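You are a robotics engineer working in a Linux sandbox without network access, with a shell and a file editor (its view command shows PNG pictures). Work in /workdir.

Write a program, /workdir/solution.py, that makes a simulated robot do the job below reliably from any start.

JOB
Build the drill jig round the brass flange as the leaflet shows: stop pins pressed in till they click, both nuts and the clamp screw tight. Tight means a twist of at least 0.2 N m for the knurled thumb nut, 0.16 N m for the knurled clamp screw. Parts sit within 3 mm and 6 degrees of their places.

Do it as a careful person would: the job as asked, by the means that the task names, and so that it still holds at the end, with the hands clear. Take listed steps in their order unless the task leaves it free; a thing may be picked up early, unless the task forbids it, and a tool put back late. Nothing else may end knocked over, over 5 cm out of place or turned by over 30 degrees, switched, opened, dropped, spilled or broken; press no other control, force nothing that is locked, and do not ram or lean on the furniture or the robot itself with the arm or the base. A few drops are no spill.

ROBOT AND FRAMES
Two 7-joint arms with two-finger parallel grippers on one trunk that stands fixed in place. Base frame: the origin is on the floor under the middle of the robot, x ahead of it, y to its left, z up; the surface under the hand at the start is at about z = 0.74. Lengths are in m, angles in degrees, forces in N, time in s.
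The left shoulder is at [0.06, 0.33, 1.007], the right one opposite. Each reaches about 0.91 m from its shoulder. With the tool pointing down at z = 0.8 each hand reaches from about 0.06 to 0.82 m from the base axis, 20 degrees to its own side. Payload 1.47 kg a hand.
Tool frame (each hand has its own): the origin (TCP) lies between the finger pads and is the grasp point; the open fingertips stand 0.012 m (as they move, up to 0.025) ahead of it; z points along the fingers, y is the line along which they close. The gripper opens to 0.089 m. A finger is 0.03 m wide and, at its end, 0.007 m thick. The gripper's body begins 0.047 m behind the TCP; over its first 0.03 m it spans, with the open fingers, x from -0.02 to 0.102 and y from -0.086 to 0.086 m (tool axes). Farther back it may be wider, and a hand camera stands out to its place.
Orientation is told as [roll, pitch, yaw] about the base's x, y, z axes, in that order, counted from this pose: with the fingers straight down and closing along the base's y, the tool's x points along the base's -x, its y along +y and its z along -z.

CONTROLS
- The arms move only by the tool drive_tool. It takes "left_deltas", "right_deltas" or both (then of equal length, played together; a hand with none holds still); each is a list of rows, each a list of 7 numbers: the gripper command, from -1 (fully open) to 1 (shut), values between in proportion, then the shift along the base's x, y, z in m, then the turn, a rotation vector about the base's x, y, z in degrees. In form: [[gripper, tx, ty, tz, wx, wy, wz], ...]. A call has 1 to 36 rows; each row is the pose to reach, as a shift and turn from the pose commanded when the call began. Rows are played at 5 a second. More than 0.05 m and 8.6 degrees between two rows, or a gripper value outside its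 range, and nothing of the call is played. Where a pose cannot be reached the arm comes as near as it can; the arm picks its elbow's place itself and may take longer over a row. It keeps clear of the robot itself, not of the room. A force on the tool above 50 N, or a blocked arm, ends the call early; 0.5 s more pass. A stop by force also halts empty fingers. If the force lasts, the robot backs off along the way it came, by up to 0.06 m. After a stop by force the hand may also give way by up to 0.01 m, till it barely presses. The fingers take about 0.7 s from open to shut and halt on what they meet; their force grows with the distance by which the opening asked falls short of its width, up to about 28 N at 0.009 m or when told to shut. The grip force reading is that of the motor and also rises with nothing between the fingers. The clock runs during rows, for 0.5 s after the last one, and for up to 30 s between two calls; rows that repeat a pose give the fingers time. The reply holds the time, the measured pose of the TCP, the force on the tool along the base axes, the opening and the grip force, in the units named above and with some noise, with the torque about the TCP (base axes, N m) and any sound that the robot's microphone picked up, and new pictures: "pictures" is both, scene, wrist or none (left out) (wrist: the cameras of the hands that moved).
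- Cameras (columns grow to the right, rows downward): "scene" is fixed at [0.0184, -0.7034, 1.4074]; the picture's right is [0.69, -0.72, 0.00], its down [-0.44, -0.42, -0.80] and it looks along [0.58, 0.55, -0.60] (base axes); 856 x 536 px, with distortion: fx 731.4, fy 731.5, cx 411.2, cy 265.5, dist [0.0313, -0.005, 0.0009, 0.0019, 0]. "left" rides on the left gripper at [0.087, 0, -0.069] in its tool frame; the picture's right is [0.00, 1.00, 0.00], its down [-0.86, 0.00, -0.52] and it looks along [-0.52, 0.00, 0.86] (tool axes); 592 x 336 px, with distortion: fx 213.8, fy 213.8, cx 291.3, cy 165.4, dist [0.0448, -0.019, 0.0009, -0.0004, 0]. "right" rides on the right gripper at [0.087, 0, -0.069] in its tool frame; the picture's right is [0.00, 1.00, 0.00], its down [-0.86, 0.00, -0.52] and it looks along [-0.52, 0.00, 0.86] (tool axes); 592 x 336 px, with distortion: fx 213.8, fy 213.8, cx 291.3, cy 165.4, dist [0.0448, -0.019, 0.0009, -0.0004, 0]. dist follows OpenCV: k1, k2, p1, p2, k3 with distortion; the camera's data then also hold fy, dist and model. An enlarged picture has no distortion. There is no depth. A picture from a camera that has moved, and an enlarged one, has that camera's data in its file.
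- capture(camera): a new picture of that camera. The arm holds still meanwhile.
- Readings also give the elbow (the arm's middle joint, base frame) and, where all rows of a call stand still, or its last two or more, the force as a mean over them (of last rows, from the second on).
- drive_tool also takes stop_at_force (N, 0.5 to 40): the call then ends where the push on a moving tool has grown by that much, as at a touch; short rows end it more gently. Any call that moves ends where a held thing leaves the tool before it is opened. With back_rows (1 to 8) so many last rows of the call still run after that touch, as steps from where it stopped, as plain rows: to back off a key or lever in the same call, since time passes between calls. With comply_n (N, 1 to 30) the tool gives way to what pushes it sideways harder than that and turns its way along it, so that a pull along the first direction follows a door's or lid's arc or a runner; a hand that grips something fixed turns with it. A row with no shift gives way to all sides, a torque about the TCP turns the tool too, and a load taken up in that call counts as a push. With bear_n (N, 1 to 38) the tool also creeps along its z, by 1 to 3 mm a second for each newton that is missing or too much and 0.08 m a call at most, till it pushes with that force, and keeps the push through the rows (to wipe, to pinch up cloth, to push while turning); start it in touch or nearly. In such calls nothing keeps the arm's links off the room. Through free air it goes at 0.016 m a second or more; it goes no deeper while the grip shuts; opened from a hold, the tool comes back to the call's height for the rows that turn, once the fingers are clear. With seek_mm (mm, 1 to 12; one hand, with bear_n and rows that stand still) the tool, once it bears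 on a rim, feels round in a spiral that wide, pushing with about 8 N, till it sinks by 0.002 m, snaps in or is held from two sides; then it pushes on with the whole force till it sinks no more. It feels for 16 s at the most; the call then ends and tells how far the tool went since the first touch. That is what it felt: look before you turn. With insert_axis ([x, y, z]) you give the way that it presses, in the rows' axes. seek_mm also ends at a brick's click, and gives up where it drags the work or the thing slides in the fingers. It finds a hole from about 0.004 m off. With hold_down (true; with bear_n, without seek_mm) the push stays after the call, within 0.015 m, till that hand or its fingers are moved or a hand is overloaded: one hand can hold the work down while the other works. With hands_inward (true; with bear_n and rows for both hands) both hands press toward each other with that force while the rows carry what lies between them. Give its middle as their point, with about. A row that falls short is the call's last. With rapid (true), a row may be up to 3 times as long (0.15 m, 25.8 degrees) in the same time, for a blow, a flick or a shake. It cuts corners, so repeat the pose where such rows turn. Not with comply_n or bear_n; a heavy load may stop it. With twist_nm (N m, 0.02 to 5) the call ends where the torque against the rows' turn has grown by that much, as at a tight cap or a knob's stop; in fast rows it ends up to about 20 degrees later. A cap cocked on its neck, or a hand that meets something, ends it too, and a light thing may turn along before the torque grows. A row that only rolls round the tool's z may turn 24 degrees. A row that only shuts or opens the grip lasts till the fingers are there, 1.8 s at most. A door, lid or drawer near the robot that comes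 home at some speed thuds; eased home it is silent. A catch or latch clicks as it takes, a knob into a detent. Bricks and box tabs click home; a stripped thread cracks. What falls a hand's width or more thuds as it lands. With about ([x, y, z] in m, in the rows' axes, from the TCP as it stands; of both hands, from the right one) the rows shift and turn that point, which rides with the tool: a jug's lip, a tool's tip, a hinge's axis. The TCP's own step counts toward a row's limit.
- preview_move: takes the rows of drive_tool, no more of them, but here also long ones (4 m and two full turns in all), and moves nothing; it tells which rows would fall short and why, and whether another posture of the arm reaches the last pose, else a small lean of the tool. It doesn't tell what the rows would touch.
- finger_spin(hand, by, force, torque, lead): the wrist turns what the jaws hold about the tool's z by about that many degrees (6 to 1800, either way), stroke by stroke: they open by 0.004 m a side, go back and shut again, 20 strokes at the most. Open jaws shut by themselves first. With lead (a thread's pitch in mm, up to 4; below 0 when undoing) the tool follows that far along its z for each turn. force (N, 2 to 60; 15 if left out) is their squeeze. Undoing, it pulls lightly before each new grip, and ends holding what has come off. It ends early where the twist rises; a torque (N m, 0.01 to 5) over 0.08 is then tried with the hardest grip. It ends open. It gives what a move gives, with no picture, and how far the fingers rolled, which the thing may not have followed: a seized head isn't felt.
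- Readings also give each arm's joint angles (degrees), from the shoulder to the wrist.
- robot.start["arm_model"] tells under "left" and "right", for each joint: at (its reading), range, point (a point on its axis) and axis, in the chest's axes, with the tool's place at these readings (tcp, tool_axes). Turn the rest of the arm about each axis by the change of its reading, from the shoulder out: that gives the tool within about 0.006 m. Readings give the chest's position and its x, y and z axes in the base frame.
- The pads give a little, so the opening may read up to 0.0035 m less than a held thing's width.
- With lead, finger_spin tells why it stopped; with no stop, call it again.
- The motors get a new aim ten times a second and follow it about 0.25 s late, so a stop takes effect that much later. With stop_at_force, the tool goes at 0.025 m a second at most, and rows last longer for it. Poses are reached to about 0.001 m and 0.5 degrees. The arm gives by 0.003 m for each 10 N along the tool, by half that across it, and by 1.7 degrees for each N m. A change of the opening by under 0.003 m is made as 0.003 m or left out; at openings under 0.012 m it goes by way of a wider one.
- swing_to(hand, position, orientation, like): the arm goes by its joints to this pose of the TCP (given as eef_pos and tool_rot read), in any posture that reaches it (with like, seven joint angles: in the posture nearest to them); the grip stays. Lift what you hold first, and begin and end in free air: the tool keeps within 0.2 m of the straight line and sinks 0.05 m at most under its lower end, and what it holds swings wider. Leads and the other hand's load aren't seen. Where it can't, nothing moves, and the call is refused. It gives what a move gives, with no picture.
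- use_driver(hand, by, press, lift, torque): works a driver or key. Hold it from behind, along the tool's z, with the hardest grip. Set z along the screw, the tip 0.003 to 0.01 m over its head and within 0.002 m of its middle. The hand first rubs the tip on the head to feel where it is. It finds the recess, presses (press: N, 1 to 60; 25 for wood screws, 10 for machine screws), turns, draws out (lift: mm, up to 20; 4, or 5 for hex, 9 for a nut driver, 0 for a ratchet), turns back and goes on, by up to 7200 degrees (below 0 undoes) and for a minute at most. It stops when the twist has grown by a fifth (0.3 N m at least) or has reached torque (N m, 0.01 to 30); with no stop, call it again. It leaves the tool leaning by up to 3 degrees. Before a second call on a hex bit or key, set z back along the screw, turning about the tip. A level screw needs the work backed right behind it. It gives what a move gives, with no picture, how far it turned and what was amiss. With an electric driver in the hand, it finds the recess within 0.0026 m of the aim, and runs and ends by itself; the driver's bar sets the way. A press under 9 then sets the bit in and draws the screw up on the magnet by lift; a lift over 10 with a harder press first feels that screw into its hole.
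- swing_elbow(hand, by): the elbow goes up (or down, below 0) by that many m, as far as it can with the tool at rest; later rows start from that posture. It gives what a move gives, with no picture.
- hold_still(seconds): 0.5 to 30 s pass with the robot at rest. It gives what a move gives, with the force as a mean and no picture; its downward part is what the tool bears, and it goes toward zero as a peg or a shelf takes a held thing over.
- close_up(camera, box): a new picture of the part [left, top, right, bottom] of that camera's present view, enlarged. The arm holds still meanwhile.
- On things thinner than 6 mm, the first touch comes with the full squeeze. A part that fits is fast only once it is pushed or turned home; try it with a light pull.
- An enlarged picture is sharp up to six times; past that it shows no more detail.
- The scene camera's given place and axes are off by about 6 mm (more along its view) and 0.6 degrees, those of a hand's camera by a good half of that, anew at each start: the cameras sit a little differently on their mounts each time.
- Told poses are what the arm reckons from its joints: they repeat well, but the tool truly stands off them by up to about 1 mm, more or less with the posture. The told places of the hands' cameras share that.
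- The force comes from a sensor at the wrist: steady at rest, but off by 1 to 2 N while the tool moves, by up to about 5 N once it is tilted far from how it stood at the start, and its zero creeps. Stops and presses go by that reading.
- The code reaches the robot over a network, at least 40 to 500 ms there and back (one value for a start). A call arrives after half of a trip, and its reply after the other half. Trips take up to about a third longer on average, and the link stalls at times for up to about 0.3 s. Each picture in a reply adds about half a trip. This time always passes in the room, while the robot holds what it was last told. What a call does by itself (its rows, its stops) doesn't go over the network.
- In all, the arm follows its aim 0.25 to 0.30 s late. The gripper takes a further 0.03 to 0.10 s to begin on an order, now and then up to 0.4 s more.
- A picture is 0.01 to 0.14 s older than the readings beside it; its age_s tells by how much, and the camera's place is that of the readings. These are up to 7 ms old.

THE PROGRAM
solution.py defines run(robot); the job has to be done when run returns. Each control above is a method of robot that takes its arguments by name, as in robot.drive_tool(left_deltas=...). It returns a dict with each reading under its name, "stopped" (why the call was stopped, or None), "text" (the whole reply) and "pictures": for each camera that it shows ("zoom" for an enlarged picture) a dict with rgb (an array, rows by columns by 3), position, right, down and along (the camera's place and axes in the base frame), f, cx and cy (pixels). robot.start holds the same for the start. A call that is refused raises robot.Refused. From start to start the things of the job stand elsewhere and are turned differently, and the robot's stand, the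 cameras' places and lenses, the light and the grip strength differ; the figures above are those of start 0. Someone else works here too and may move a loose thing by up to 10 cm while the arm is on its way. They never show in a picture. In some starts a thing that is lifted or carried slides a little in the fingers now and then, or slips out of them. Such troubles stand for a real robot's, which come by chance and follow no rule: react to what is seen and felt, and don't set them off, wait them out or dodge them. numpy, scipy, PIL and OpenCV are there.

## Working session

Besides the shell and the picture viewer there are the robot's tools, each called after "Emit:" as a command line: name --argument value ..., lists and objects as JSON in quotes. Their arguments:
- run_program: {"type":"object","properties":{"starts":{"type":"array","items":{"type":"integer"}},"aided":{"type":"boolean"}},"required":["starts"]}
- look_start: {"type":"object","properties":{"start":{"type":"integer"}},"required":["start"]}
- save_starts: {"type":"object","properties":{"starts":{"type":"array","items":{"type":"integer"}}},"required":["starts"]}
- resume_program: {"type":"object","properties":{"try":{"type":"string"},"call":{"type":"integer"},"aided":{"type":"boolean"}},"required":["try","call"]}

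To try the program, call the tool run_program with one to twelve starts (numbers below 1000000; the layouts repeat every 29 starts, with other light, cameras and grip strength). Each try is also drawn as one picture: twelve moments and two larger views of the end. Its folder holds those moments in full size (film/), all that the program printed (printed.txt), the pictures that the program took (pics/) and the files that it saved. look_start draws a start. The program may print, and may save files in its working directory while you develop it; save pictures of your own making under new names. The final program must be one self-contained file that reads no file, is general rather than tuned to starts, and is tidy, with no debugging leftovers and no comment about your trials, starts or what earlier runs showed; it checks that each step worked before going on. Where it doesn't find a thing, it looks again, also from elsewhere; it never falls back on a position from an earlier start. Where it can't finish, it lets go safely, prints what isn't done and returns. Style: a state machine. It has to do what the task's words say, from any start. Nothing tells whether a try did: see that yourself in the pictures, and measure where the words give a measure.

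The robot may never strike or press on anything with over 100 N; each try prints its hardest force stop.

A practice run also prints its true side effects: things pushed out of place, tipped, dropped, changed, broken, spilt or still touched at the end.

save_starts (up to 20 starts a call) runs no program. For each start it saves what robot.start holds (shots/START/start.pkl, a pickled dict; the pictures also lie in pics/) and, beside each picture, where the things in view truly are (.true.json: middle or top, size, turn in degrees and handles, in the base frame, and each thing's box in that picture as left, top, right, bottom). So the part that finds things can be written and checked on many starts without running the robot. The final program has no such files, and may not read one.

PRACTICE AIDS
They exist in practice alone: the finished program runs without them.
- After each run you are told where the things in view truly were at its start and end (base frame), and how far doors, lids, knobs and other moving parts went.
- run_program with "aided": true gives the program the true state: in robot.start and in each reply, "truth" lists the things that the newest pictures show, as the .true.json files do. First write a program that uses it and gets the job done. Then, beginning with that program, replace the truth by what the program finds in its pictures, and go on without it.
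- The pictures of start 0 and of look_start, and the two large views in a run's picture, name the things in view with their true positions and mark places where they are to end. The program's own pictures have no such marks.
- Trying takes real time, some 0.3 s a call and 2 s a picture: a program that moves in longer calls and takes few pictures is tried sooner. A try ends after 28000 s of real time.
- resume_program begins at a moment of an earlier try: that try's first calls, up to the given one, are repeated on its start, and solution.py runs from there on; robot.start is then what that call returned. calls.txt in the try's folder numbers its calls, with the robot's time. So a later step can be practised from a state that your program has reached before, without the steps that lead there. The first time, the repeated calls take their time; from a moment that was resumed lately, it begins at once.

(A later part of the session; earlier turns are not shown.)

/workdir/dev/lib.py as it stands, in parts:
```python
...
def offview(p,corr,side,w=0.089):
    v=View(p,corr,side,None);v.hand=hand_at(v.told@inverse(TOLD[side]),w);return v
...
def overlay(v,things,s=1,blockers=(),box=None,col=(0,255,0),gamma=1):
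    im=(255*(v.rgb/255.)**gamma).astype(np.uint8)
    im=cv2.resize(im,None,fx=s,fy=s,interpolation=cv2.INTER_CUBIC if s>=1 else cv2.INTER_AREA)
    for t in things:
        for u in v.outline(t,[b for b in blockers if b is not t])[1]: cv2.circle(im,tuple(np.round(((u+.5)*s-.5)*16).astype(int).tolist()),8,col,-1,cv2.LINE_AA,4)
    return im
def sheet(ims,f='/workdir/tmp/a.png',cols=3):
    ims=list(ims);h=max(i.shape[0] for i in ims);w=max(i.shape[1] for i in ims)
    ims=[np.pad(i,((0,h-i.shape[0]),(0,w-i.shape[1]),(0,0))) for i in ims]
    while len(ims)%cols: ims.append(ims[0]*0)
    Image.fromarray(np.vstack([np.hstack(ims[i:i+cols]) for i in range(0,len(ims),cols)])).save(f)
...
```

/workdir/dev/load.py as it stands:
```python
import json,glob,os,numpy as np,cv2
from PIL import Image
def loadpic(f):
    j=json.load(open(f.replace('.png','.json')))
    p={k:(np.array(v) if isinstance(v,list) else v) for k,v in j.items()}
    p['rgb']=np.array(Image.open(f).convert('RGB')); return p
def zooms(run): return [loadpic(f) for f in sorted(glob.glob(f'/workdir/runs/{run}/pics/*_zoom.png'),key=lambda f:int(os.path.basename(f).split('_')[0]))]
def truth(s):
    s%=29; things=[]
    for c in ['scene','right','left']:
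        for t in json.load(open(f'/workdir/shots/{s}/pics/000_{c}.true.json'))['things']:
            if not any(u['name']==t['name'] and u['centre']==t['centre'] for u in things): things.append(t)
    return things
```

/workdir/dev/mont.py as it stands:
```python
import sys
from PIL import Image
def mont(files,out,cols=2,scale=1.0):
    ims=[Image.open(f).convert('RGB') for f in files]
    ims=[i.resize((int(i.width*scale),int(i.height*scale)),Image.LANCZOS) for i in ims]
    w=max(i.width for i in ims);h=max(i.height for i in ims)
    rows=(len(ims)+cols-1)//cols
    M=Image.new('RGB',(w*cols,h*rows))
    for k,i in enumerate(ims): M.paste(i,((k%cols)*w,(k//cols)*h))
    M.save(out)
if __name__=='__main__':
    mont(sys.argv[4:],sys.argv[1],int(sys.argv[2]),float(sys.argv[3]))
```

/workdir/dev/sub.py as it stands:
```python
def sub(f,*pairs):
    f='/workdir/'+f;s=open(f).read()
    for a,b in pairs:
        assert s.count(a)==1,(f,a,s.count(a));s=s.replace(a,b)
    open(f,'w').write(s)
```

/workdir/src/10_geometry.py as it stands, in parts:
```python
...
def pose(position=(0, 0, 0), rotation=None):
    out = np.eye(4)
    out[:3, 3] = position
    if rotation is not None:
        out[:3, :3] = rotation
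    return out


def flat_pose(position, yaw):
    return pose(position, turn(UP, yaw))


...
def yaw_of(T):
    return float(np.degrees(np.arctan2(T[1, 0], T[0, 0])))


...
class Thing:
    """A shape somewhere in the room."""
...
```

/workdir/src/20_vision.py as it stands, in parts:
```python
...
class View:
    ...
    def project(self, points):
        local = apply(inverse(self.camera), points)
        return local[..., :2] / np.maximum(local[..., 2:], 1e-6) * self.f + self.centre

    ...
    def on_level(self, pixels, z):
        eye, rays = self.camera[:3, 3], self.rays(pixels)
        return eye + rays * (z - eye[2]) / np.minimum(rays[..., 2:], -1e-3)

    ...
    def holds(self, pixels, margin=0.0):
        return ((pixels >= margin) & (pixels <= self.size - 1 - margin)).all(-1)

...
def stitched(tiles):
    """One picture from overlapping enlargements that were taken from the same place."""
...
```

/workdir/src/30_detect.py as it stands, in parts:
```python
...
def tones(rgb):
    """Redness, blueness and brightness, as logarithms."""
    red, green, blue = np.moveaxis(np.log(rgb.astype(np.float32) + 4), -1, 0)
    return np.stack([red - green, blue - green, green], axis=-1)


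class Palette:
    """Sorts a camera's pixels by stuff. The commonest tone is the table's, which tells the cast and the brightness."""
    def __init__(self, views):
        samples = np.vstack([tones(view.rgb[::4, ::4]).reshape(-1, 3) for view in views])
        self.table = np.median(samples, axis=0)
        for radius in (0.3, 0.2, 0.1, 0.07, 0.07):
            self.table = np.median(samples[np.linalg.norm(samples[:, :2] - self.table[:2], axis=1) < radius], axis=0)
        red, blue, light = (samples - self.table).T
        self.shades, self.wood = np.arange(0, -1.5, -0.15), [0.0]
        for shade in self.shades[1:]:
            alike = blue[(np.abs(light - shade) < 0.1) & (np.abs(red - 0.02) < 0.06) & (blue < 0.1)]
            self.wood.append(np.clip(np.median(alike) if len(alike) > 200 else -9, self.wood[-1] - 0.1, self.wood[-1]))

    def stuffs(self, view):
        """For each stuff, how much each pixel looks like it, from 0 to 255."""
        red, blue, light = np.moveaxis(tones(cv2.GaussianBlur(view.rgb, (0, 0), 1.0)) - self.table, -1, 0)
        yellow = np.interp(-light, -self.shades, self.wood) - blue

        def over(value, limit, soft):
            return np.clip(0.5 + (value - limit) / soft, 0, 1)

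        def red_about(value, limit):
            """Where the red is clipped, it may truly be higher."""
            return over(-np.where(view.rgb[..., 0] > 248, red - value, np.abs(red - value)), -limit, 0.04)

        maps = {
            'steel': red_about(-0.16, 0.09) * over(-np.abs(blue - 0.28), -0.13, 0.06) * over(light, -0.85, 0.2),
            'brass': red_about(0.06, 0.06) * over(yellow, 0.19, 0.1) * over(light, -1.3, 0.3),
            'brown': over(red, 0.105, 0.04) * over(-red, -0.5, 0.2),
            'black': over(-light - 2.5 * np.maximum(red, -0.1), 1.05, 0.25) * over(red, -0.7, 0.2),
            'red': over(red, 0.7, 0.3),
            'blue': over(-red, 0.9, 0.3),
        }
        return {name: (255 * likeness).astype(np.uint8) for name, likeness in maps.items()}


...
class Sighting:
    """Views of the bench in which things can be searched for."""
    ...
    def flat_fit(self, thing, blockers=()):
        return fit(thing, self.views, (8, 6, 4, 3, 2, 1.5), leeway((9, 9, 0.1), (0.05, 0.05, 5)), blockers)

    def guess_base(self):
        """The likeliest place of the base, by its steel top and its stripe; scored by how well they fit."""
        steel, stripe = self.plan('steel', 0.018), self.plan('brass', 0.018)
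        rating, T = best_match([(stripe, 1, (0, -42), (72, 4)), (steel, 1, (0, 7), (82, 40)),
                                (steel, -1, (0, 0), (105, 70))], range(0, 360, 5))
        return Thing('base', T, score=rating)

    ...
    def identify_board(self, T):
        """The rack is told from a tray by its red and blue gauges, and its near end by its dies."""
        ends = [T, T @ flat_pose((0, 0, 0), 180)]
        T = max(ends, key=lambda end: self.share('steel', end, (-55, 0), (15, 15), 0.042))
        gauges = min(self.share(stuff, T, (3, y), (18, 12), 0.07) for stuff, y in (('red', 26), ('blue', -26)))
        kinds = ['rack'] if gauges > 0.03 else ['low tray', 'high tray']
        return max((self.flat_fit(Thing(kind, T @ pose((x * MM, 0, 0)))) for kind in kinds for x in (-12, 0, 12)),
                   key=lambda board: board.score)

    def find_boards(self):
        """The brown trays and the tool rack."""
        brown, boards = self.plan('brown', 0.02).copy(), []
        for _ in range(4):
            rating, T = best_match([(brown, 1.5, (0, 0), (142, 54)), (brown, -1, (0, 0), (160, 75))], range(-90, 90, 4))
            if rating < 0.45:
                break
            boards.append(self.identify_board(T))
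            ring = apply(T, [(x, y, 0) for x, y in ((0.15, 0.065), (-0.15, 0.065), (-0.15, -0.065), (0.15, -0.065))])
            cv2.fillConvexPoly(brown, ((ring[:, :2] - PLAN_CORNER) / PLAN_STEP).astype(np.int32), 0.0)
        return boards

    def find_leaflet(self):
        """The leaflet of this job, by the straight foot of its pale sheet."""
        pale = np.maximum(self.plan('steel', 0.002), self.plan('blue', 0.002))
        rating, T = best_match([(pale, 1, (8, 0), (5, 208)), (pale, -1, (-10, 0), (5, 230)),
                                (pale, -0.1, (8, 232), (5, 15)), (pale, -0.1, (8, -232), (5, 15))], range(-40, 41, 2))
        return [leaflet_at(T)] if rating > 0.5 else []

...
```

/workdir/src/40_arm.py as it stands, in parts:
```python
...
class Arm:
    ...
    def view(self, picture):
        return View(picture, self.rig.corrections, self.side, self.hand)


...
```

```bash
cd /workdir && sed -n '92,99p;159,165p' runs/024_start83/moves.txt | cut -c1-420; python -c "
import json;d=json.load(open('shots/25/pics/'+sorted(__import__('os').listdir('shots/25/pics'))[-1])) if 0 else None"; ls runs/024_start83; cd dev; python -c "
from lib import *
for t in truth(25): print(t['name'],t.get('centre'),t.get('size'),t.get('yaw'))
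"
```

```text
92 preview_move right 18 {}  ['every row is in reach']
93 drive_tool right 19 {} [0.5005, -0.0907, 0.8303] [-0.1, -0.1, 131.4] [0.0, 0.0, 0.3] [0.02, -0.02, 0.01] 0.05 [-92.4, -34.8, 115.3, 117.8, 40.2, 53.1, 49.3] t=142.5 []
94 close_up right
95 drive_tool right 3 {} [0.4985, -0.0911, 0.8109] [-0.1, -0.1, 131.5] [-0.1, 0.0, 0.3] [0.02, -0.02, 0.01] 0.0239 [-93.8, -36.5, 117.7, 118.6, 42.7, 51.1, 47.8] t=144.5 []
96 drive_tool right 9 {'stop_at_force': 5} [0.4996, -0.0902, 0.7831] [-0.2, -0.1, 131.5] [0.0, 0.2, 0.7] [0.0, -0.03, 0.01] 0.0239 [-96.5, -39.6, 121.3, 118.5, 46.6, 48.7, 45.5] t=146.9 ["stopped in row 9 (right hand): the force on the tool changed by as much as was asked; the commanded pose now lies on the row's line, as far along as the tool got"]
97 drive_tool right 1 {} [0.4994, -0.0907, 0.7828] [-0.2, -0.1, 131.4] [-0.1, 0.1, 0.3] [-0.01, -0.03, 0.01] 0.034 [-96.5, -39.6, 121.3, 118.6, 46.7, 48.7, 45.5] t=148.0 []
98 drive_tool right 5 {} [0.4991, -0.0906, 0.8332] [-0.3, -0.1, 131.0] [0.0, 0.0, 0.4] [0.02, -0.02, 0.01] 0.034 [-91.1, -35.2, 113.8, 118.0, 41.0, 53.7, 49.3] t=149.7 []
99 preview_move right 10 {}  ['every row is in reach']
159 preview_move right 32 {}  ['every row is in reach']
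160 drive_tool right 21 {} [0.4901, -0.0945, 0.8656] [0.0, 0.1, -133.2] [-0.2, -0.2, 0.2] [0.04, -0.05, 0.02] 0.0496 [9.5, 11.8, 19.9, 120.9, -5.4, 48.0, -14.3] t=231.6 []
161 drive_tool right 12 {} [0.4988, -0.0896, 0.8316] [-0.2, 0.1, -47.6] [-0.1, -0.1, 0.2] [0.03, -0.03, 0.01] 0.0496 [0.6, 18.7, 29.3, 119.7, -12.9, 44.8, -94.5] t=234.8 []
162 close_up right
163 drive_tool right 4 {} [0.4998, -0.0911, 0.8105] [0.6, 1.6, -48.7] [0.0, -0.1, 0.1] [0.02, -0.02, 0.01] 0.0235 [0.1, 21.1, 28.8, 120.9, -12.7, 41.0, -94.4] t=236.5 []
164 drive_tool right 9 {'stop_at_force': 5} [0.4991, -0.0899, 0.7839] [0.6, 1.6, -48.7] [-0.2, 0.0, 1.0] [0.01, -0.06, 0.01] 0.0235 [1.4, 24.5, 27.2, 121.4, -15.3, 37.4, -92.6] t=238.8 ["stopped in row 8 (right hand): the force on the tool changed by as much as was asked; the commanded pose now lies on the row's line, as far along as the tool got"]
165 drive_tool right 1 {} [0.4998, -0.0905, 0.7837] [0.6, 1.6, -48.7] [-0.1, 0.0, 0.2] [0.01, -0.04, 0.01] 0.0336 [1.3, 24.6, 27.2, 121.2, -15.3, 37.5, -92.7] t=239.9 []
calls.txt
film
film.png
log.txt
moves.txt
o000.jpg
o001.jpg
o002.jpg
o003.jpg
o004.jpg
o005.jpg
o006.jpg
o007.jpg
o008.jpg
o009.jpg
o010.jpg
o011.jpg
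o012.jpg
o013.jpg
o014.jpg
o015.jpg
o016.jpg
o017.jpg
o018.jpg
o019.jpg
o020.jpg
o021.jpg
o022.jpg
o023.jpg
pics
printed.txt
solution.py
st
jig base [0.595, -0.233, 0.78] [0.17, 0.1, 0.08] -90.0
rest bar [0.498, -0.091, 0.748] [0.04, 0.01, 0.016] -48.0
spacer pillar [0.762, -0.126, 0.75] [0.02, 0.02, 0.04] 2.0
thick washer [0.551, -0.403, 0.774] [0.024, 0.024, 0.004] -90.0
rest bar [0.47, -0.152, 0.748] [0.04, 0.01, 0.016] 25.0
spacer pillar [0.775, -0.347, 0.76] [0.02, 0.02, 0.04] -178.0
thick washer [0.551, -0.463, 0.774] [0.024, 0.024, 0.004] -90.0
centre spigot [0.683, -0.149, 0.755] [0.024, 0.024, 0.03] -140.0
brass flange [0.491, 0.04, 0.748] [0.08, 0.056, 0.016] -90.0
clamp pad [0.859, 0.015, 0.747] [0.031, 0.031, 0.014] 97.0
drill bush [0.685, -0.294, 0.754] [0.021, 0.021, 0.028] 54.0
drill bush [0.807, -0.523, 0.754] [0.021, 0.021, 0.028] -95.0
drill bush [0.496, -0.263, 0.754] [0.021, 0.021, 0.028] -50.0
drill bush [0.684, -0.231, 0.754] [0.021, 0.021, 0.028] -55.0
bush plate [0.745, -0.233, 0.761] [0.16, 0.056, 0.01] -90.0
stop pin [0.632, 0.074, 0.746] [0.012, 0.012, 0.038] -95.0
```

```bash
cd /workdir && python dev/mont.py tmp/a.png 2 0.8 runs/024_start83/o006.jpg runs/024_start83/o007.jpg runs/024_start83/o002.jpg runs/024_start83/o003.jpg
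```

```text
(no output)
```

View /workdir/tmp/a.png

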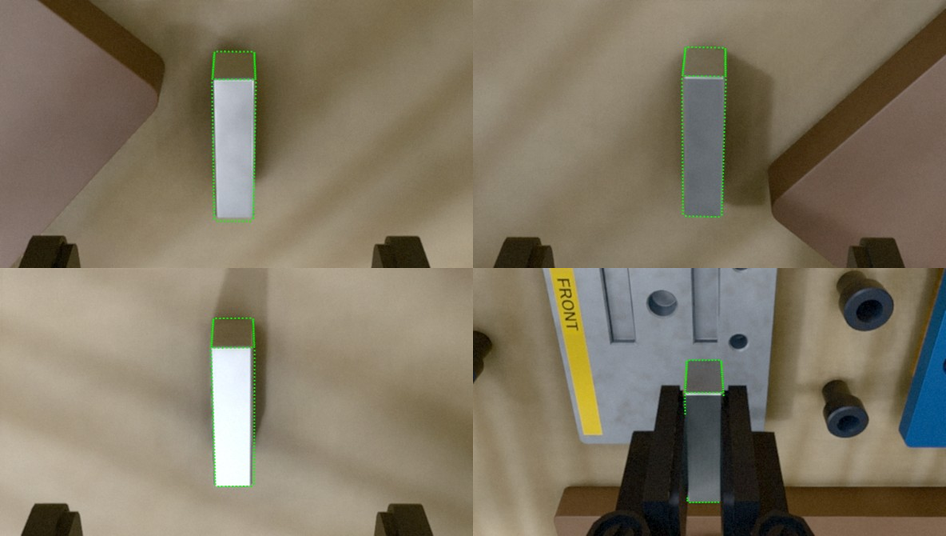

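```bash
cd /workdir/dev && cat load.py; ls ../runs/024_start83/pics | sed -n '70,80p'; ls ../runs/024_start83/pics | wc -l; ls ../runs/024_start83/st; cat > t_fix.py <<'E'
from lib import *
import pickle,lib
class U(pickle.Unpickler):
    def find_class(s,m,n): return getattr(lib,n) if m=='lib' else super().find_class(m,n)
def job_of(run,n): return U(open(f'/workdir/runs/{run}/st/{n}.pkl','rb')).load()[0]
if __name__=='__main__':
  for run in sorted(glob.glob('/workdir/runs/024_*')):
    run=os.path.basename(run)
    ns=sorted(int(os.path.basename(f)[:-4]) for f in glob.glob(f'/workdir/runs/{run}/st/*'))
    for n in (ns[0],ns[-1]):
        j=job_of(run,n)
        print(run,n,[(t.kind,t.T[:2,3].round(3).tolist(),round(yaw_of(t.T),1),round(float(t.score),2)) for t in j.bench.fixtures if 'tray' in t.kind or t.kind=='rack'])
E
python t_fix.py
```

```text
import json,glob,os,numpy as np,cv2
from PIL import Image
def loadpic(f):
    j=json.load(open(f.replace('.png','.json')))
    p={k:(np.array(v) if isinstance(v,list) else v) for k,v in j.items()}
    p['rgb']=np.array(Image.open(f).convert('RGB')); return p
def zooms(run): return [loadpic(f) for f in sorted(glob.glob(f'/workdir/runs/{run}/pics/*_zoom.png'),key=lambda f:int(os.path.basename(f).split('_')[0]))]
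def truth(s):
    s%=29; things=[]
    for c in ['scene','right','left']:
        for t in json.load(open(f'/workdir/shots/{s}/pics/000_{c}.true.json'))['things']:
            if not any(u['name']==t['name'] and u['centre']==t['centre'] for u in things): things.append(t)
    return things
066_zoom.png
074_zoom.json
074_zoom.png
079_zoom.json
079_zoom.png
086_zoom.json
086_zoom.png
089_zoom.json
089_zoom.png
095_zoom.json
095_zoom.png
434
158.pkl
164.pkl
166.pkl
225.pkl
231.pkl
233.pkl
293.pkl
299.pkl
301.pkl
360.pkl
375.pkl
383.pkl
390.pkl
396.pkl
399.pkl
407.pkl
414.pkl
432.pkl
435.pkl
459.pkl
466.pkl
68.pkl
78.pkl
85.pkl
88.pkl
91.pkl
96.pkl
98.pkl
024_start59 68 [('rack', [0.614, 0.112], 0.1, 0.6), ('high tray', [0.614, -0.483], 0.0, 0.73)]
024_start59 324 [('rack', [0.614, 0.112], 0.1, 0.6), ('high tray', [0.614, -0.483], 0.0, 0.73)]
024_start64 116 [('high tray', [0.607, -0.403], -0.4, 0.53), ('rack', [0.614, 0.211], -0.0, 0.69), ('low tray', [0.615, 0.017], -0.1, 0.54)]
024_start64 416 [('high tray', [0.607, -0.403], -0.4, 0.53), ('rack', [0.614, 0.211], -0.0, 0.69), ('low tray', [0.615, 0.017], -0.1, 0.54)]
024_start68 116 [('high tray', [0.621, -0.372], 1.7, 0.3), ('rack', [0.614, 0.212], 0.1, 0.79)]
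024_start68 386 [('high tray', [0.621, -0.372], 1.7, 0.3), ('rack', [0.614, 0.212], 0.1, 0.79)]
024_start70 68 [('high tray', [0.668, -0.437], 2.3, 0.25), ('rack', [0.666, 0.163], 0.2, 0.6), ('low tray', [0.67, -0.026], -4.5, 0.18)]
024_start70 322 [('high tray', [0.668, -0.437], 2.3, 0.25), ('rack', [0.666, 0.163], 0.2, 0.6), ('low tray', [0.67, -0.026], -4.5, 0.18)]
024_start73 116 [('high tray', [0.666, -0.383], -0.0, 0.78), ('rack', [0.665, 0.212], 0.0, 0.59), ('low tray', [0.675, 0.008], -0.2, 0.75)]
024_start73 463 [('high tray', [0.666, -0.383], -0.0, 0.78), ('rack', [0.665, 0.212], 0.0, 0.59), ('low tray', [0.675, 0.008], -0.2, 0.75)]
024_start77 68 [('high tray', [0.617, -0.442], 3.9, 0.18), ('rack', [0.615, 0.162], -0.0, 0.77), ('low tray', [0.615, -0.017], -0.1, 0.24)]
024_start77 489 [('high tray', [0.617, -0.442], 3.9, 0.18), ('rack', [0.615, 0.162], -0.0, 0.77), ('low tray', [0.615, -0.017], -0.1, 0.24)]
024_start78 116 [('high tray', [0.622, -0.392], -1.7, 0.68), ('rack', [0.616, 0.213], 0.0, 0.76)]
024_start78 352 [('high tray', [0.622, -0.392], -1.7, 0.68), ('rack', [0.616, 0.213], 0.0, 0.76)]
024_start82 68 [('rack', [0.615, 0.163], 0.1, 0.69), ('low tray', [0.63, -0.029], -4.2, 0.19), ('high tray', [0.528, -0.435], -0.8, 0.37)]
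024_start82 321 [('rack', [0.615, 0.163], 0.1, 0.69), ('low tray', [0.63, -0.029], -4.2, 0.19), ('high tray', [0.528, -0.435], -0.8, 0.37)]
024_start83 68 [('high tray', [0.667, -0.438], 3.1, 0.2), ('rack', [0.667, 0.164], 0.1, 0.58), ('low tray', [0.669, -0.026], -4.0, 0.19)]
024_start83 466 [('high tray', [0.667, -0.438], 3.1, 0.2), ('rack', [0.667, 0.164], 0.1, 0.58), ('low tray', [0.669, -0.026], -4.0, 0.19)]
024_start84 116 [('low tray', [0.666, -0.003], -2.7, 0.44), ('high tray', [0.666, -0.383], -0.0, 0.68), ('rack', [0.665, 0.213], 0.6, 0.47)]
024_start84 386 [('low tray', [0.666, -0.003], -2.7, 0.44), ('high tray', [0.666, -0.383], -0.0, 0.68), ('rack', [0.665, 0.213], 0.6, 0.47)]
```

```bash
cd /workdir/dev && cat >> lib.py <<'E'
import pickle as _pk
class _U(_pk.Unpickler):
    def find_class(s,m,n): return globals()[n] if m=='lib' else super().find_class(m,n)
def job_of(run,n=None):
    if n is None: n=min(int(os.path.basename(f)[:-4]) for f in glob.glob(f'/workdir/runs/{run}/st/*'))
    return _U(open(f'/workdir/runs/{run}/st/{n}.pkl','rb')).load()[0]
def pics_of(run):
    """call number -> (file, side, opening)"""
    fs=sorted(glob.glob(f'/workdir/runs/{run}/pics/*_zoom.png'),key=lambda f:int(os.path.basename(f).split('_')[0]))
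    out={};w={'left':.089,'right':.089};k=0
    import re
    for l in open(f'/workdir/runs/{run}/moves.txt'):
        a=l.split()
        if a[1]=='close_up':
            if k<len(fs): out[int(a[0])]=(fs[k],a[2],w[a[2]])
            k+=1
        else:
            m=re.search(r'\] (0\.\d+) \[',l)
            if m: w[a[2]]=float(m.group(1))
    return out
def view_of(run,n,corr=None):
    f,side,w=pics_of(run)[n];return offview(loadpic(f),corr or job_of(run).rig.corrections,side,w)
def surveys_of(run):
    """list of (first call, last call) of the surveys in a run"""
    L=[l.split() for l in open(f'/workdir/runs/{run}/log.txt') if ' t=' in l and ' r=' in l]
    return [(int(a[1]),int(b[1])) for a,b in zip(L,L[1:]) if a[0]=='survey']
def survey_of(run,k=0,corr=None):
    a,b=surveys_of(run)[k];P=pics_of(run);ns=[n for n in P if a<n<=b];corr=corr or job_of(run).rig.corrections
    return [offview(stitched([loadpic(P[n][0]) for n in ns[i:i+4]]),corr,P[ns[i]][1],P[ns[i]][2]) for i in range(0,len(ns)-3,4)]
E
cat > t_a.py <<'E'
from lib import *
run=sys.argv[1];k=int(sys.argv[2])
V=survey_of(run,k);j=job_of(run)
sheet([overlay(v,j.bench.fixtures[:3]+[j.bench.base] if 0 else [t for t in j.bench.fixtures if hasattr(t.shape,'points')]+[j.bench.base],0.5,gamma=0.7) for v in V],cols=3)
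print(V[0].size)
E
python t_a.py 024_start83 0
```

```text
[1172  657]
```

View /workdir/tmp/a.png

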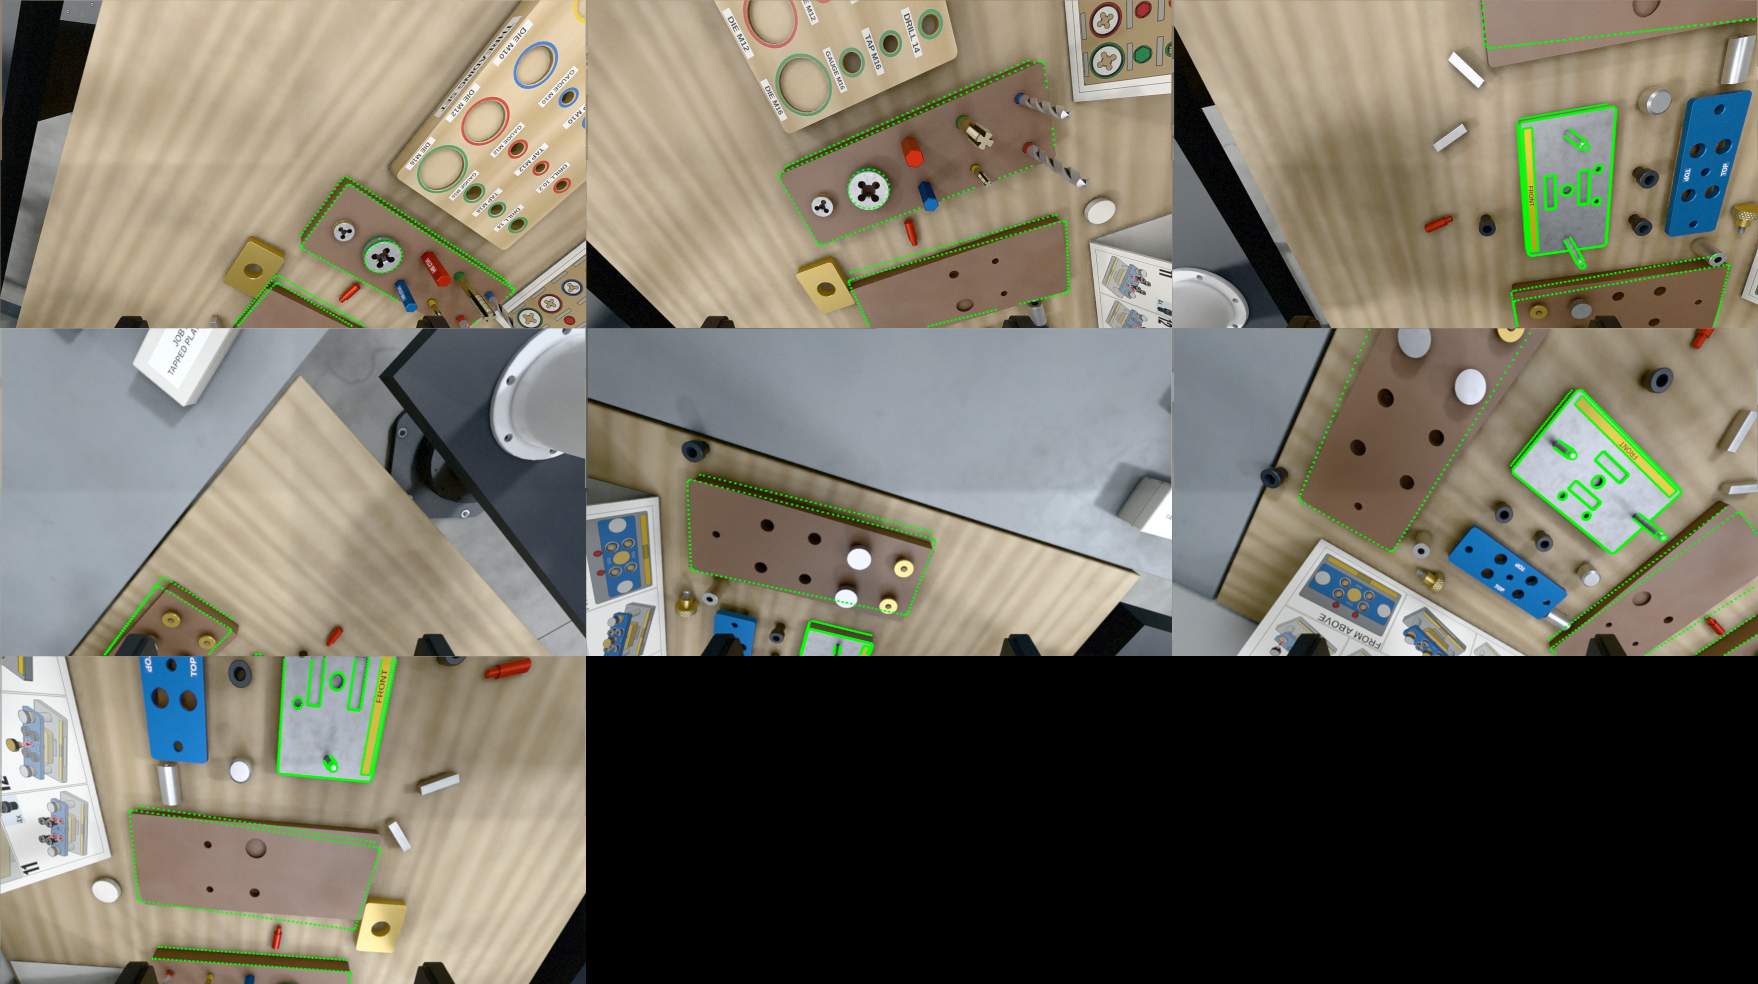

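```bash
cd /workdir/dev && cat > t_a.py <<'E'
from lib import *
ims=[]
for s in (59,64,68,70,73,77,78,82,83,84):
    run=f'024_start{s}';V=survey_of(run,0);S=Sighting(V)
    b=S.plan('brown',0.02);st=S.plan('steel',0.018);br=S.plan('brass',0.018)
    ims.append((np.dstack([b,br,st])*255).astype(np.uint8)[::-1])
    g=S.guess_base();print(s,'base guess %.2f'%g.score,g.T[:2,3],yaw_of(g.T),'fit %.2f'%S.flat_fit(g).score)
sheet(ims,cols=5)
E
python t_a.py
```

```text
59 base guess 1.44 [ 0.412 -0.282] -24.999999999999986 fit 0.70
64 base guess 0.51 [ 0.551 -0.21 ] 175.0 fit 0.57
68 base guess 0.50 [ 0.545 -0.188] -90.00000000000001 fit 0.59
70 base guess 1.43 [ 0.598 -0.233] -90.00000000000001 fit 0.68
73 base guess 0.50 [ 0.595 -0.188] -90.00000000000001 fit 0.75
77 base guess 1.41 [ 0.549 -0.213] 150.0 fit 0.74
78 base guess 0.50 [ 0.545 -0.185] -90.00000000000001 fit 0.59
82 base guess 1.47 [ 0.545 -0.23 ] -90.00000000000001 fit 0.68
83 base guess 1.43 [ 0.598 -0.23 ] -90.00000000000001 fit 0.70
84 base guess 0.53 [ 0.536 -0.209] -85.00000000000001 fit 0.53
```

View /workdir/tmp/a.png

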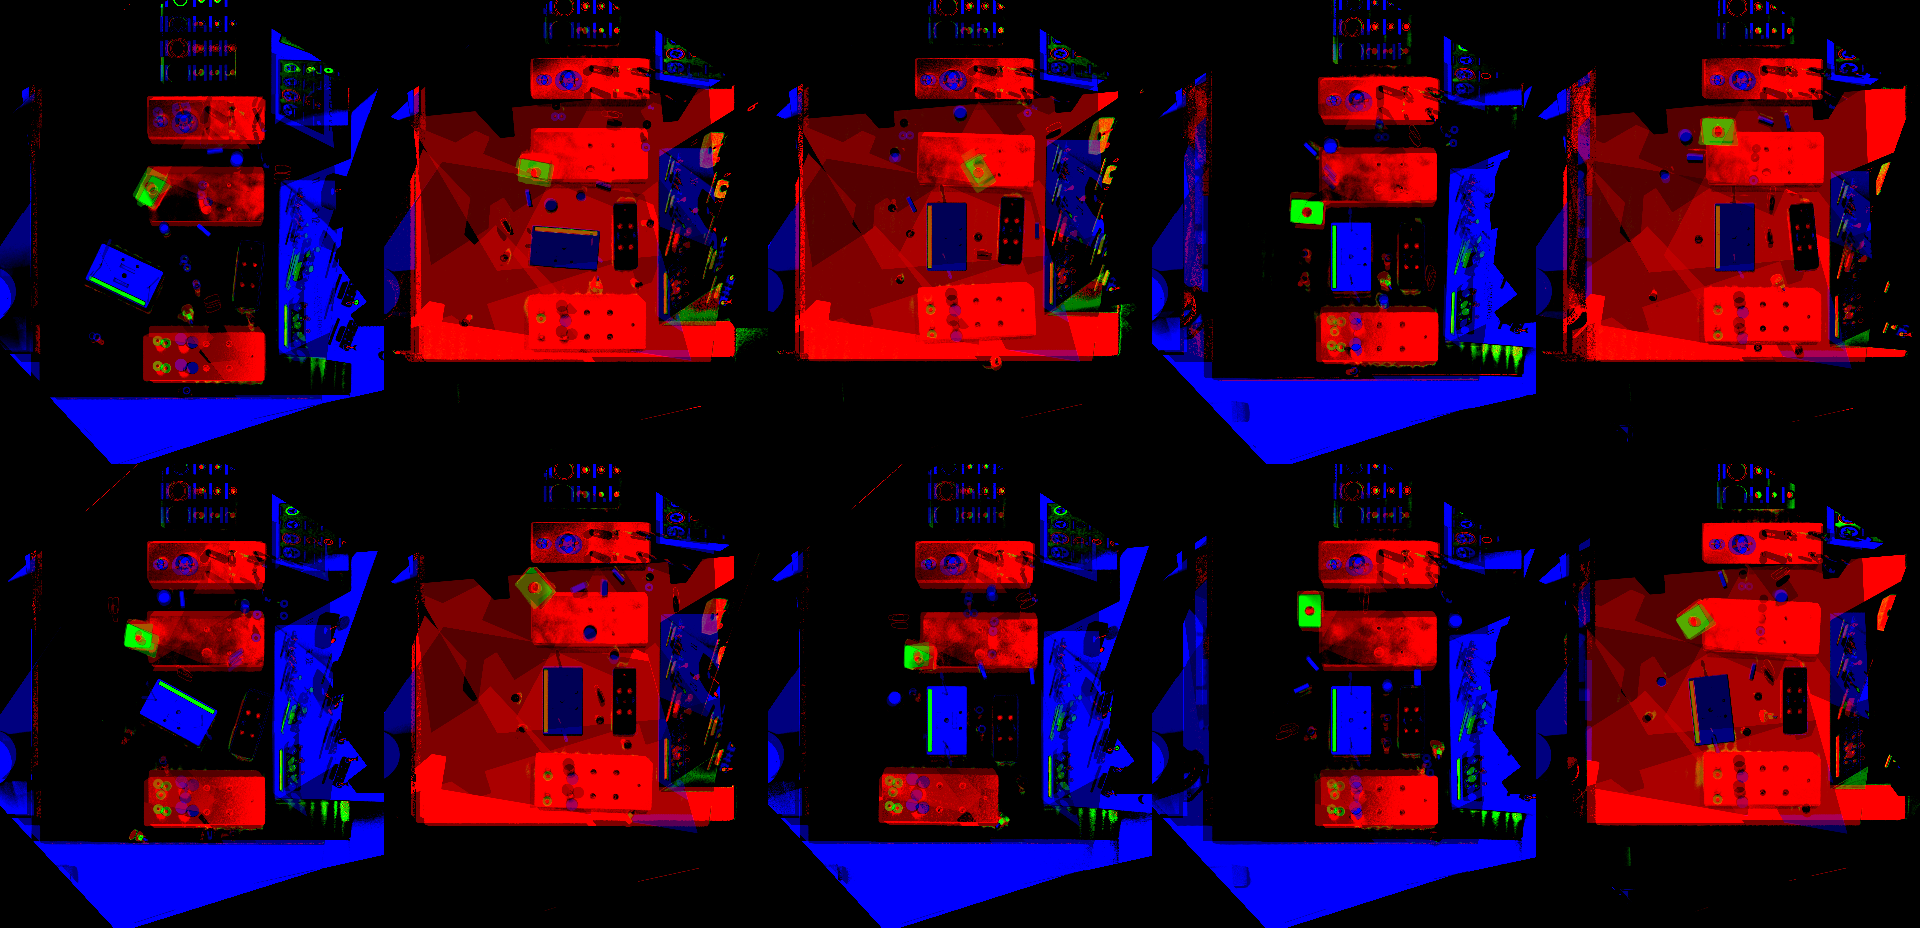

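```bash
cd /workdir/dev && python - <<'E'
from sub import sub
sub('src/30_detect.py',("""        samples = np.vstack([tones(view.rgb[::4, ::4]).reshape(-1, 3) for view in views])
""","""        samples = np.vstack([self.on_table(view) for view in views])
"""),("""    def stuffs(self, view):
        \"\"\"For each stuff""","""    @staticmethod
    def on_table(view):
        \"\"\"The tones of some pixels that look at the middle of the bench.\"\"\"
        pixels = np.mgrid[:view.size[0]:4, :view.size[1]:4].reshape(2, -1).T
        x, y, _ = view.on_level(pixels, TABLE).T
        u, v = pixels[(np.abs(x - 0.53) < 0.28) & (np.abs(y) < 0.45)].T
        return tones(view.rgb[v, u])

    def stuffs(self, view):
        \"\"\"For each stuff"""))
E
cat > t_a.py <<'E'
from lib import *
for s in (59,64,68,70,73,77,78,82,83,84):
    run=f'024_start{s}';V=survey_of(run,0)
    P={sd:Palette([v for v in V if v.side==sd]) for sd in('left','right')}
    j=job_of(run);rack=[t for t in j.bench.fixtures if t.kind=='rack'][0]
    c=rack.T[:3,3]+(0,-0.195,0.018)
    G=np.array([c+(x,y,0) for x in np.linspace(-.13,.13,27) for y in np.linspace(-.04,.04,9)])
    out=[]
    for v in V:
        uv=v.project(G);uv=uv[v.holds(uv,2)].round().astype(int)
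        if len(uv)>60:
            t=tones(cv2.GaussianBlur(v.rgb,(0,0),1)[uv[:,1],uv[:,0]])-P[v.side].table
            o=np.argsort(t[:,0]);k=o[len(o)//8:len(o)//3]
            out.append(np.median(t[k],0).round(2).tolist())
    print(s,P['right'].table,np.round(P['right'].wood,2)[:6],[[round(a,2) for a in o] for o in out])
E
python t_a.py
```

```text
59 [ 0.134 -0.313  4.934] [ 0.   -0.03 -0.03 -0.11 -0.19 -0.28] [[0.13, -0.0, -0.45], [0.07, 0.09, -0.33], [0.08, 0.08, -0.31], [0.06, 0.1, -0.24]]
64 [ 0.145 -0.269  4.898] [ 0.   -0.03 -0.06 -0.11 -0.16 -0.24] [[0.14, -0.0, -0.44], [0.12, 0.03, -0.44], [0.1, 0.06, -0.18], [0.08, 0.1, -0.23]]
68 [ 0.136 -0.302  5.004] [ 0.   -0.02 -0.04 -0.09 -0.16 -0.26] [[0.11, 0.02, -0.37], [0.09, 0.05, -0.44], [0.05, -0.37, 0.11], [0.06, 0.1, -0.18]]
70 [ 0.168 -0.298  4.812] [ 0.   -0.03 -0.05 -0.1  -0.16 -0.21] [[0.14, 0.02, -0.5], [0.1, 0.08, -0.26], [0.08, 0.11, -0.24]]
73 [ 0.13  -0.263  4.934] [ 0.   -0.02 -0.05 -0.08 -0.12 -0.21] [[0.12, 0.03, -0.46], [0.11, 0.04, -0.43], [0.09, 0.07, -0.23], [0.07, 0.09, -0.27]]
77 [ 0.055 -0.236  4.812] [ 0.   -0.03 -0.05 -0.1  -0.16 -0.22] [[0.13, 0.01, -0.49], [0.12, 0.03, -0.4], [0.09, 0.08, -0.23], [0.07, 0.1, -0.21]]
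78 [ 0.131 -0.283  4.913] [ 0.   -0.03 -0.05 -0.08 -0.15 -0.23] [[0.13, 0.01, -0.5], [0.11, 0.05, -0.39], [0.08, 0.07, -0.24], [0.06, 0.1, -0.13]]
82 [ 0.068 -0.246  4.736] [ 0.   -0.04 -0.06 -0.09 -0.16 -0.23] [[0.14, 0.01, -0.53], [0.12, 0.03, -0.47], [0.09, 0.09, -0.26], [0.07, 0.11, -0.16]]
83 [ 0.105 -0.205  4.868] [ 0.   -0.03 -0.05 -0.09 -0.15 -0.2 ] [[0.14, 0.02, -0.58], [0.08, 0.1, -0.21], [0.08, 0.11, -0.18]]
84 [ 0.1   -0.302  4.86 ] [ 0.   -0.04 -0.1  -0.16 -0.22 -0.29] [[0.15, -0.05, -0.5], [0.14, -0.02, -0.5], [0.12, 0.05, -0.36], [0.1, 0.08, -0.36]]
```

```bash
cd /workdir/dev && python - <<'E'
from sub import sub
sub('src/30_detect.py',("""'brown': over(red, 0.105, 0.04) * over(-red, -0.5, 0.2),""","""'brown': over(red + 0.6 * np.maximum(-yellow, 0), 0.105, 0.04) * over(-np.abs(red - 0.26), -0.24, 0.04),"""),
("""        return max((self.flat_fit(Thing(kind, T @ pose((x * MM, 0, 0)))) for kind in kinds for x in (-12, 0, 12)),
                   key=lambda board: board.score)
""","""        board = Thing(kinds[0], T)
        for x, y, yaw in itertools.product((0, -12, 12), (0, -8, 8), (0, -3, 3)):
            if board.score < 0.55:
                fits = [self.flat_fit(Thing(kind, T @ flat_pose((x * MM, y * MM, 0), yaw))) for kind in kinds]
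                board = max(board, *fits, key=lambda board: board.score)
        return board
"""),("range(-90, 90, 4))","range(-90, 90, 3))"))
E
cat > t_a.py <<'E'
from lib import *
ims=[]
for s in (59,64,68,70,73,77,78,82,83,84):
    run=f'024_start{s}';V=survey_of(run,0);S=Sighting(V)
    b=S.plan('brown',0.02);st=S.plan('steel',0.018);br=S.plan('brass',0.018)
    ims.append((np.dstack([b,br,st])*255).astype(np.uint8)[::-1])
    g=S.guess_base();t0=time.time();B=S.find_boards()
    print(s,'base %.2f'%g.score,[(t.kind,t.T[:2,3].round(3).tolist(),round(yaw_of(t.T),1),round(float(t.score),2)) for t in B],'%.0fs'%(time.time()-t0),[(l.T[:2,3].round(3).tolist()) for l in S.find_leaflet()])
sheet([i[::2,::2] for i in ims],cols=5)
E
python t_a.py
```

```text
59 base 1.44 [('low tray', [0.615, -0.083], -0.0, 0.65), ('high tray', [0.614, -0.483], 0.0, 0.73), ('rack', [0.614, 0.112], 0.1, 0.6)] 1s [[0.805, -0.265]]
64 base 1.43 [('low tray', [0.615, 0.016], -0.1, 0.63), ('rack', [0.614, 0.212], 0.1, 0.78), ('high tray', [0.606, -0.403], -0.0, 0.78)] 3s [[0.792, -0.182]]
68 base 1.46 [('rack', [0.615, 0.212], 0.1, 0.77), ('high tray', [0.621, -0.375], 3.3, 0.65), ('low tray', [0.621, 0.004], -1.9, 0.71)] 2s [[0.8, -0.16]]
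70 base 1.43 [('low tray', [0.667, -0.033], 0.1, 0.6), ('rack', [0.666, 0.163], 0.2, 0.6), ('high tray', [0.667, -0.433], 0.0, 0.74)] 1s [[0.846, -0.232]]
73 base 1.47 [('low tray', [0.675, 0.008], -0.2, 0.73), ('rack', [0.665, 0.211], -0.0, 0.82), ('high tray', [0.665, -0.384], 0.0, 0.81)] 2s [[0.842, -0.24]]
77 base 1.41 [('low tray', [0.615, -0.033], -0.1, 0.73), ('rack', [0.615, 0.162], -0.0, 0.77), ('high tray', [0.615, -0.433], 0.0, 0.76)] 2s [[0.792, -0.215]]
78 base 1.48 [('low tray', [0.614, 0.016], 0.1, 0.56), ('rack', [0.614, 0.212], 0.1, 0.71), ('high tray', [0.621, -0.392], -1.7, 0.68)] 3s [[0.795, -0.188]]
82 base 1.47 [('low tray', [0.629, -0.036], -0.1, 0.69), ('rack', [0.615, 0.163], 0.1, 0.69), ('high tray', [0.528, -0.427], -0.7, 0.86)] 1s [[0.792, -0.23]]
83 base 1.43 [('low tray', [0.667, -0.032], 0.0, 0.66), ('rack', [0.667, 0.163], 0.1, 0.58), ('high tray', [0.667, -0.432], 0.1, 0.69)] 2s [[0.855, -0.24]]
84 base 1.41 [('low tray', [0.666, -0.004], -2.5, 0.65), ('high tray', [0.666, -0.383], 0.0, 0.67), ('rack', [0.664, 0.211], 0.1, 0.73)] 2s [[0.845, -0.182]]
```

View /workdir/tmp/a.png

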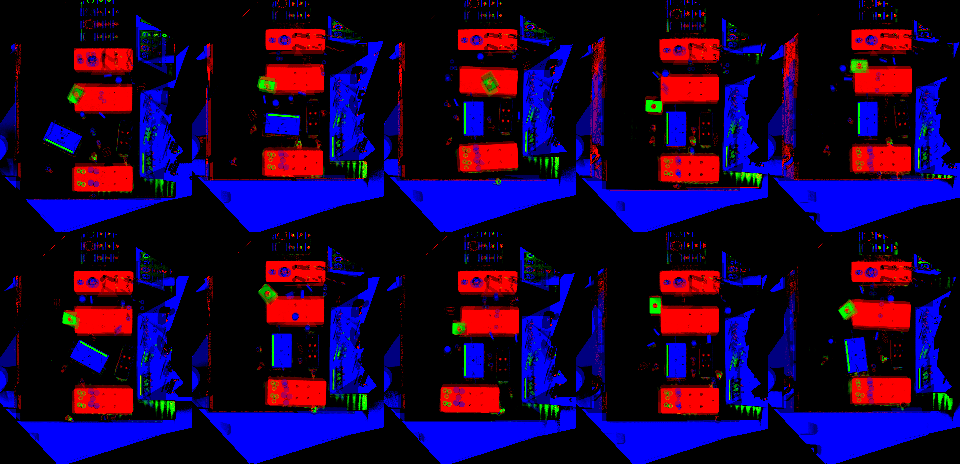

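```bash
cd /workdir/dev && cat t_parts.py t_seq.py; ls ../tmp/cal | tr '\n' ' '
```

```text
import lib
from lib import *
import pickle
NAMES={'rest bar':'bar','spacer pillar':'pillar','thick washer':'washer','centre spigot':'spigot','brass flange':'flange','clamp pad':'pad','drill bush':'bush','stop pin':'pin','knurled thumb nut':'nut','knurled clamp screw':'screw'}
WANT=dict(bar=2,spigot=1,pin=2,flange=1,pad=1,pillar=2,washer=2,nut=2,bush=4,screw=1)
def scene(s):
    sc=[Thing(k,T,score=sc) for k,T,sc in pickle.load(open(f'/workdir/tmp/cal/scene{s}.pkl','rb'))]
    return [settled(t,sc[:6]) if t.kind in RESTS and t.skin[:,2].min()<TABLE-.002 else t for t in sc]
if __name__=='__main__':
  for s in map(int,sys.argv[1:]):
    LOG=open(f'/workdir/tmp/cal/parts{s}.log','w')
    lib.log=lambda *a,**k:print(*[np.round(x,3) if isinstance(x,(float,np.floating,np.ndarray)) else x for x in a],file=LOG,flush=True)
    V,b=calibrated(s);R=(4,3,2,1.5,1,0.7);t=time.time()
    b=calibrate(b,V[6:10]+[v for v in V[:6] if v.side=='right' and v.sees(b)],R,True)
    calibrate(b,V[10:12]+[v for v in V[:6] if v.side=='left' and v.sees(b)],R,False)
    S=Sighting(V[:6]);F=S.find_fixtures();pl=S.find_plate(F);F+=[Thing('rest',pl.T)]
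    parts=S.find_parts([k for k,n in WANT.items() for _ in range(n)],[b,pl]+F)
    pickle.dump([(p.kind,p.T,p.score) for p in parts],open(f'/workdir/tmp/cal/parts{s}.pkl','wb'))
    pickle.dump([(p.kind,p.T,p.score) for p in [b]+F+[pl]+parts],open(f'/workdir/tmp/cal/scene{s}.pkl','wb'))
    miss={k:n-sum(p.kind==k for p in parts) for k,n in WANT.items()};bad=[]
    for tr in truth(s):
        k=NAMES.get(tr['name'])
        if k:
            d=min([np.linalg.norm((p.middle-tr['centre'])) for p in parts if p.kind==k],default=9)
            if d>0.002: bad.append((k,np.round(tr['centre'],3).tolist(),round(d*1000)))
    print(s,[f.kind[0] for f in F],'missing',{k:n for k,n in miss.items() if n},'bad',bad,'low',[(p.kind,round(float(p.score),2)) for p in parts+[pl] if p.score<0.55],round(time.time()-t),flush=True)
import lib
from lib import *
from t_parts import scene
import pickle,types,re
lib.log=lambda *a,**k:None
for s in map(int,sys.argv[1:]):
    t=time.time();job=Job(types.SimpleNamespace(start=pickle.load(open(f'/workdir/shots/{s}/start.pkl','rb'))));B=job.bench
    sc=scene(s);B.base=sc[0];B.fixtures=[x for x in sc if x.kind in('low tray','high tray','rack','leaflet','rest')];B.loose=[x for x in sc[1:] if x not in B.fixtures]
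    job.stale=False;out=[]
    for arm in(job.left,job.right):
        for T in stands_near(arm,B.base.middle,0.12 if arm is job.left else 0.03):
            if arm.chain.solve(T) is None: out.append('NEAR?'+arm.side)
    while job.todo:
        tag=job.seat.kind[:3]+':';n=0
        try:
            while True:
                job.choose();e=job.errand;B.loose.remove(job.wanted);n+=1
                if e.spot is None or n>4: break
                tag+='r'+e.arm.side[0].upper()+'%.0f '%(e.cost-5.5);B.loose.append(e.part.at(e.spot))
            g=e.taking or e.grip;tag+='g%.0f'%(e.cost-3) if e.taking else 'd%.0f'%e.cost
            job.right.load=e.part.at(inverse(g.T));job.right.pinch=g;job.choose_heading()
            tool=job.seated_tool();room=gap(hand_at(raised(tool,.003),min(.089,g.width+.007)).skin,B.obstacles(),.004)/MM
            if room<1.4: tag+='(room %.1f)'%room
            if job.seat.kind in TIGHT: tag+='j%.0f'%job.right.chain.solve(tool)[6]
        except Trouble as x:
            tag+=' !!'+str(x)+str([(p.middle.round(3).tolist(),round(angle(p.axis,UP))) for p in B.loose if p.kind==job.seat.kind])
        p=Thing(job.seat.kind,job.seat_pose);B.loose.append(p);B.mount(p,job.todo.pop(0));job.right.load=None
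        if '!!' in tag or 'room 0.[0-7]' in tag or any(float(x)>3.5 for x in re.findall(r'[dgRL](\d+)',tag)) or tag.count(' r')>0: out.append(tag)
    print(s,' | '.join(out),round(time.time()-t),flush=True)
0.pkl 1.pkl 10.pkl 11.pkl 12.pkl 13.pkl 14.pkl 15.pkl 16.pkl 17.pkl 18.pkl 19.pkl 2.pkl 20.pkl 21.pkl 22.pkl 23.pkl 24.pkl 25.pkl 26.pkl 27.pkl 28.pkl 3.pkl 4.pkl 5.pkl 6.pkl 7.pkl 8.pkl 9.pkl fx0.pkl fx1.pkl fx10.pkl fx11.pkl fx12.pkl fx13.pkl fx14.pkl fx15.pkl fx16.pkl fx17.pkl fx18.pkl fx19.pkl fx2.pkl fx20.pkl fx21.pkl fx22.pkl fx23.pkl fx24.pkl fx25.pkl fx26.pkl fx27.pkl fx28.pkl fx3.pkl fx4.pkl fx5.pkl fx6.pkl fx7.pkl fx8.pkl fx9.pkl m0.png m1.png m10.png m11.png m12.png m13.png m14.png m15.png m16.png m17.png m18.png m19.png m2.png m20.png m21.png m22.png m23.png m24.png m25.png m26.png m27.png m28.png m3.png m4.png m5.png m6.png m7.png m8.png m9.png parts0.log parts0.pkl parts1.log parts1.pkl parts10.log parts10.pkl parts11.log parts11.pkl parts12.log parts12.pkl parts13.log parts13.pkl parts14.log parts14.pkl parts15.log parts15.pkl parts16.log parts16.pkl parts17.log parts17.pkl parts18.log parts18.pkl parts19.log parts19.pkl parts2.log parts2.pkl parts20.log parts20.pkl parts21.log parts21.pkl parts22.log parts22.pkl parts23.log parts23.pkl parts24.log parts24.pkl parts25.log parts25.pkl parts26.log parts26.pkl parts27.log parts27.pkl parts28.log parts28.pkl parts3.log parts3.pkl parts4.log parts4.pkl parts5.log parts5.pkl parts6.log parts6.pkl parts7.log parts7.pkl parts8.log parts8.pkl parts9.log parts9.pkl scene0.pkl scene1.pkl scene10.pkl scene11.pkl scene12.pkl scene13.pkl scene14.pkl scene15.pkl scene16.pkl scene17.pkl scene18.pkl scene19.pkl scene2.pkl scene20.pkl scene21.pkl scene22.pkl scene23.pkl scene24.pkl scene25.pkl scene26.pkl scene27.pkl scene28.pkl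 scene3.pkl scene4.pkl scene5.pkl scene6.pkl scene7.pkl scene8.pkl scene9.pkl 
```

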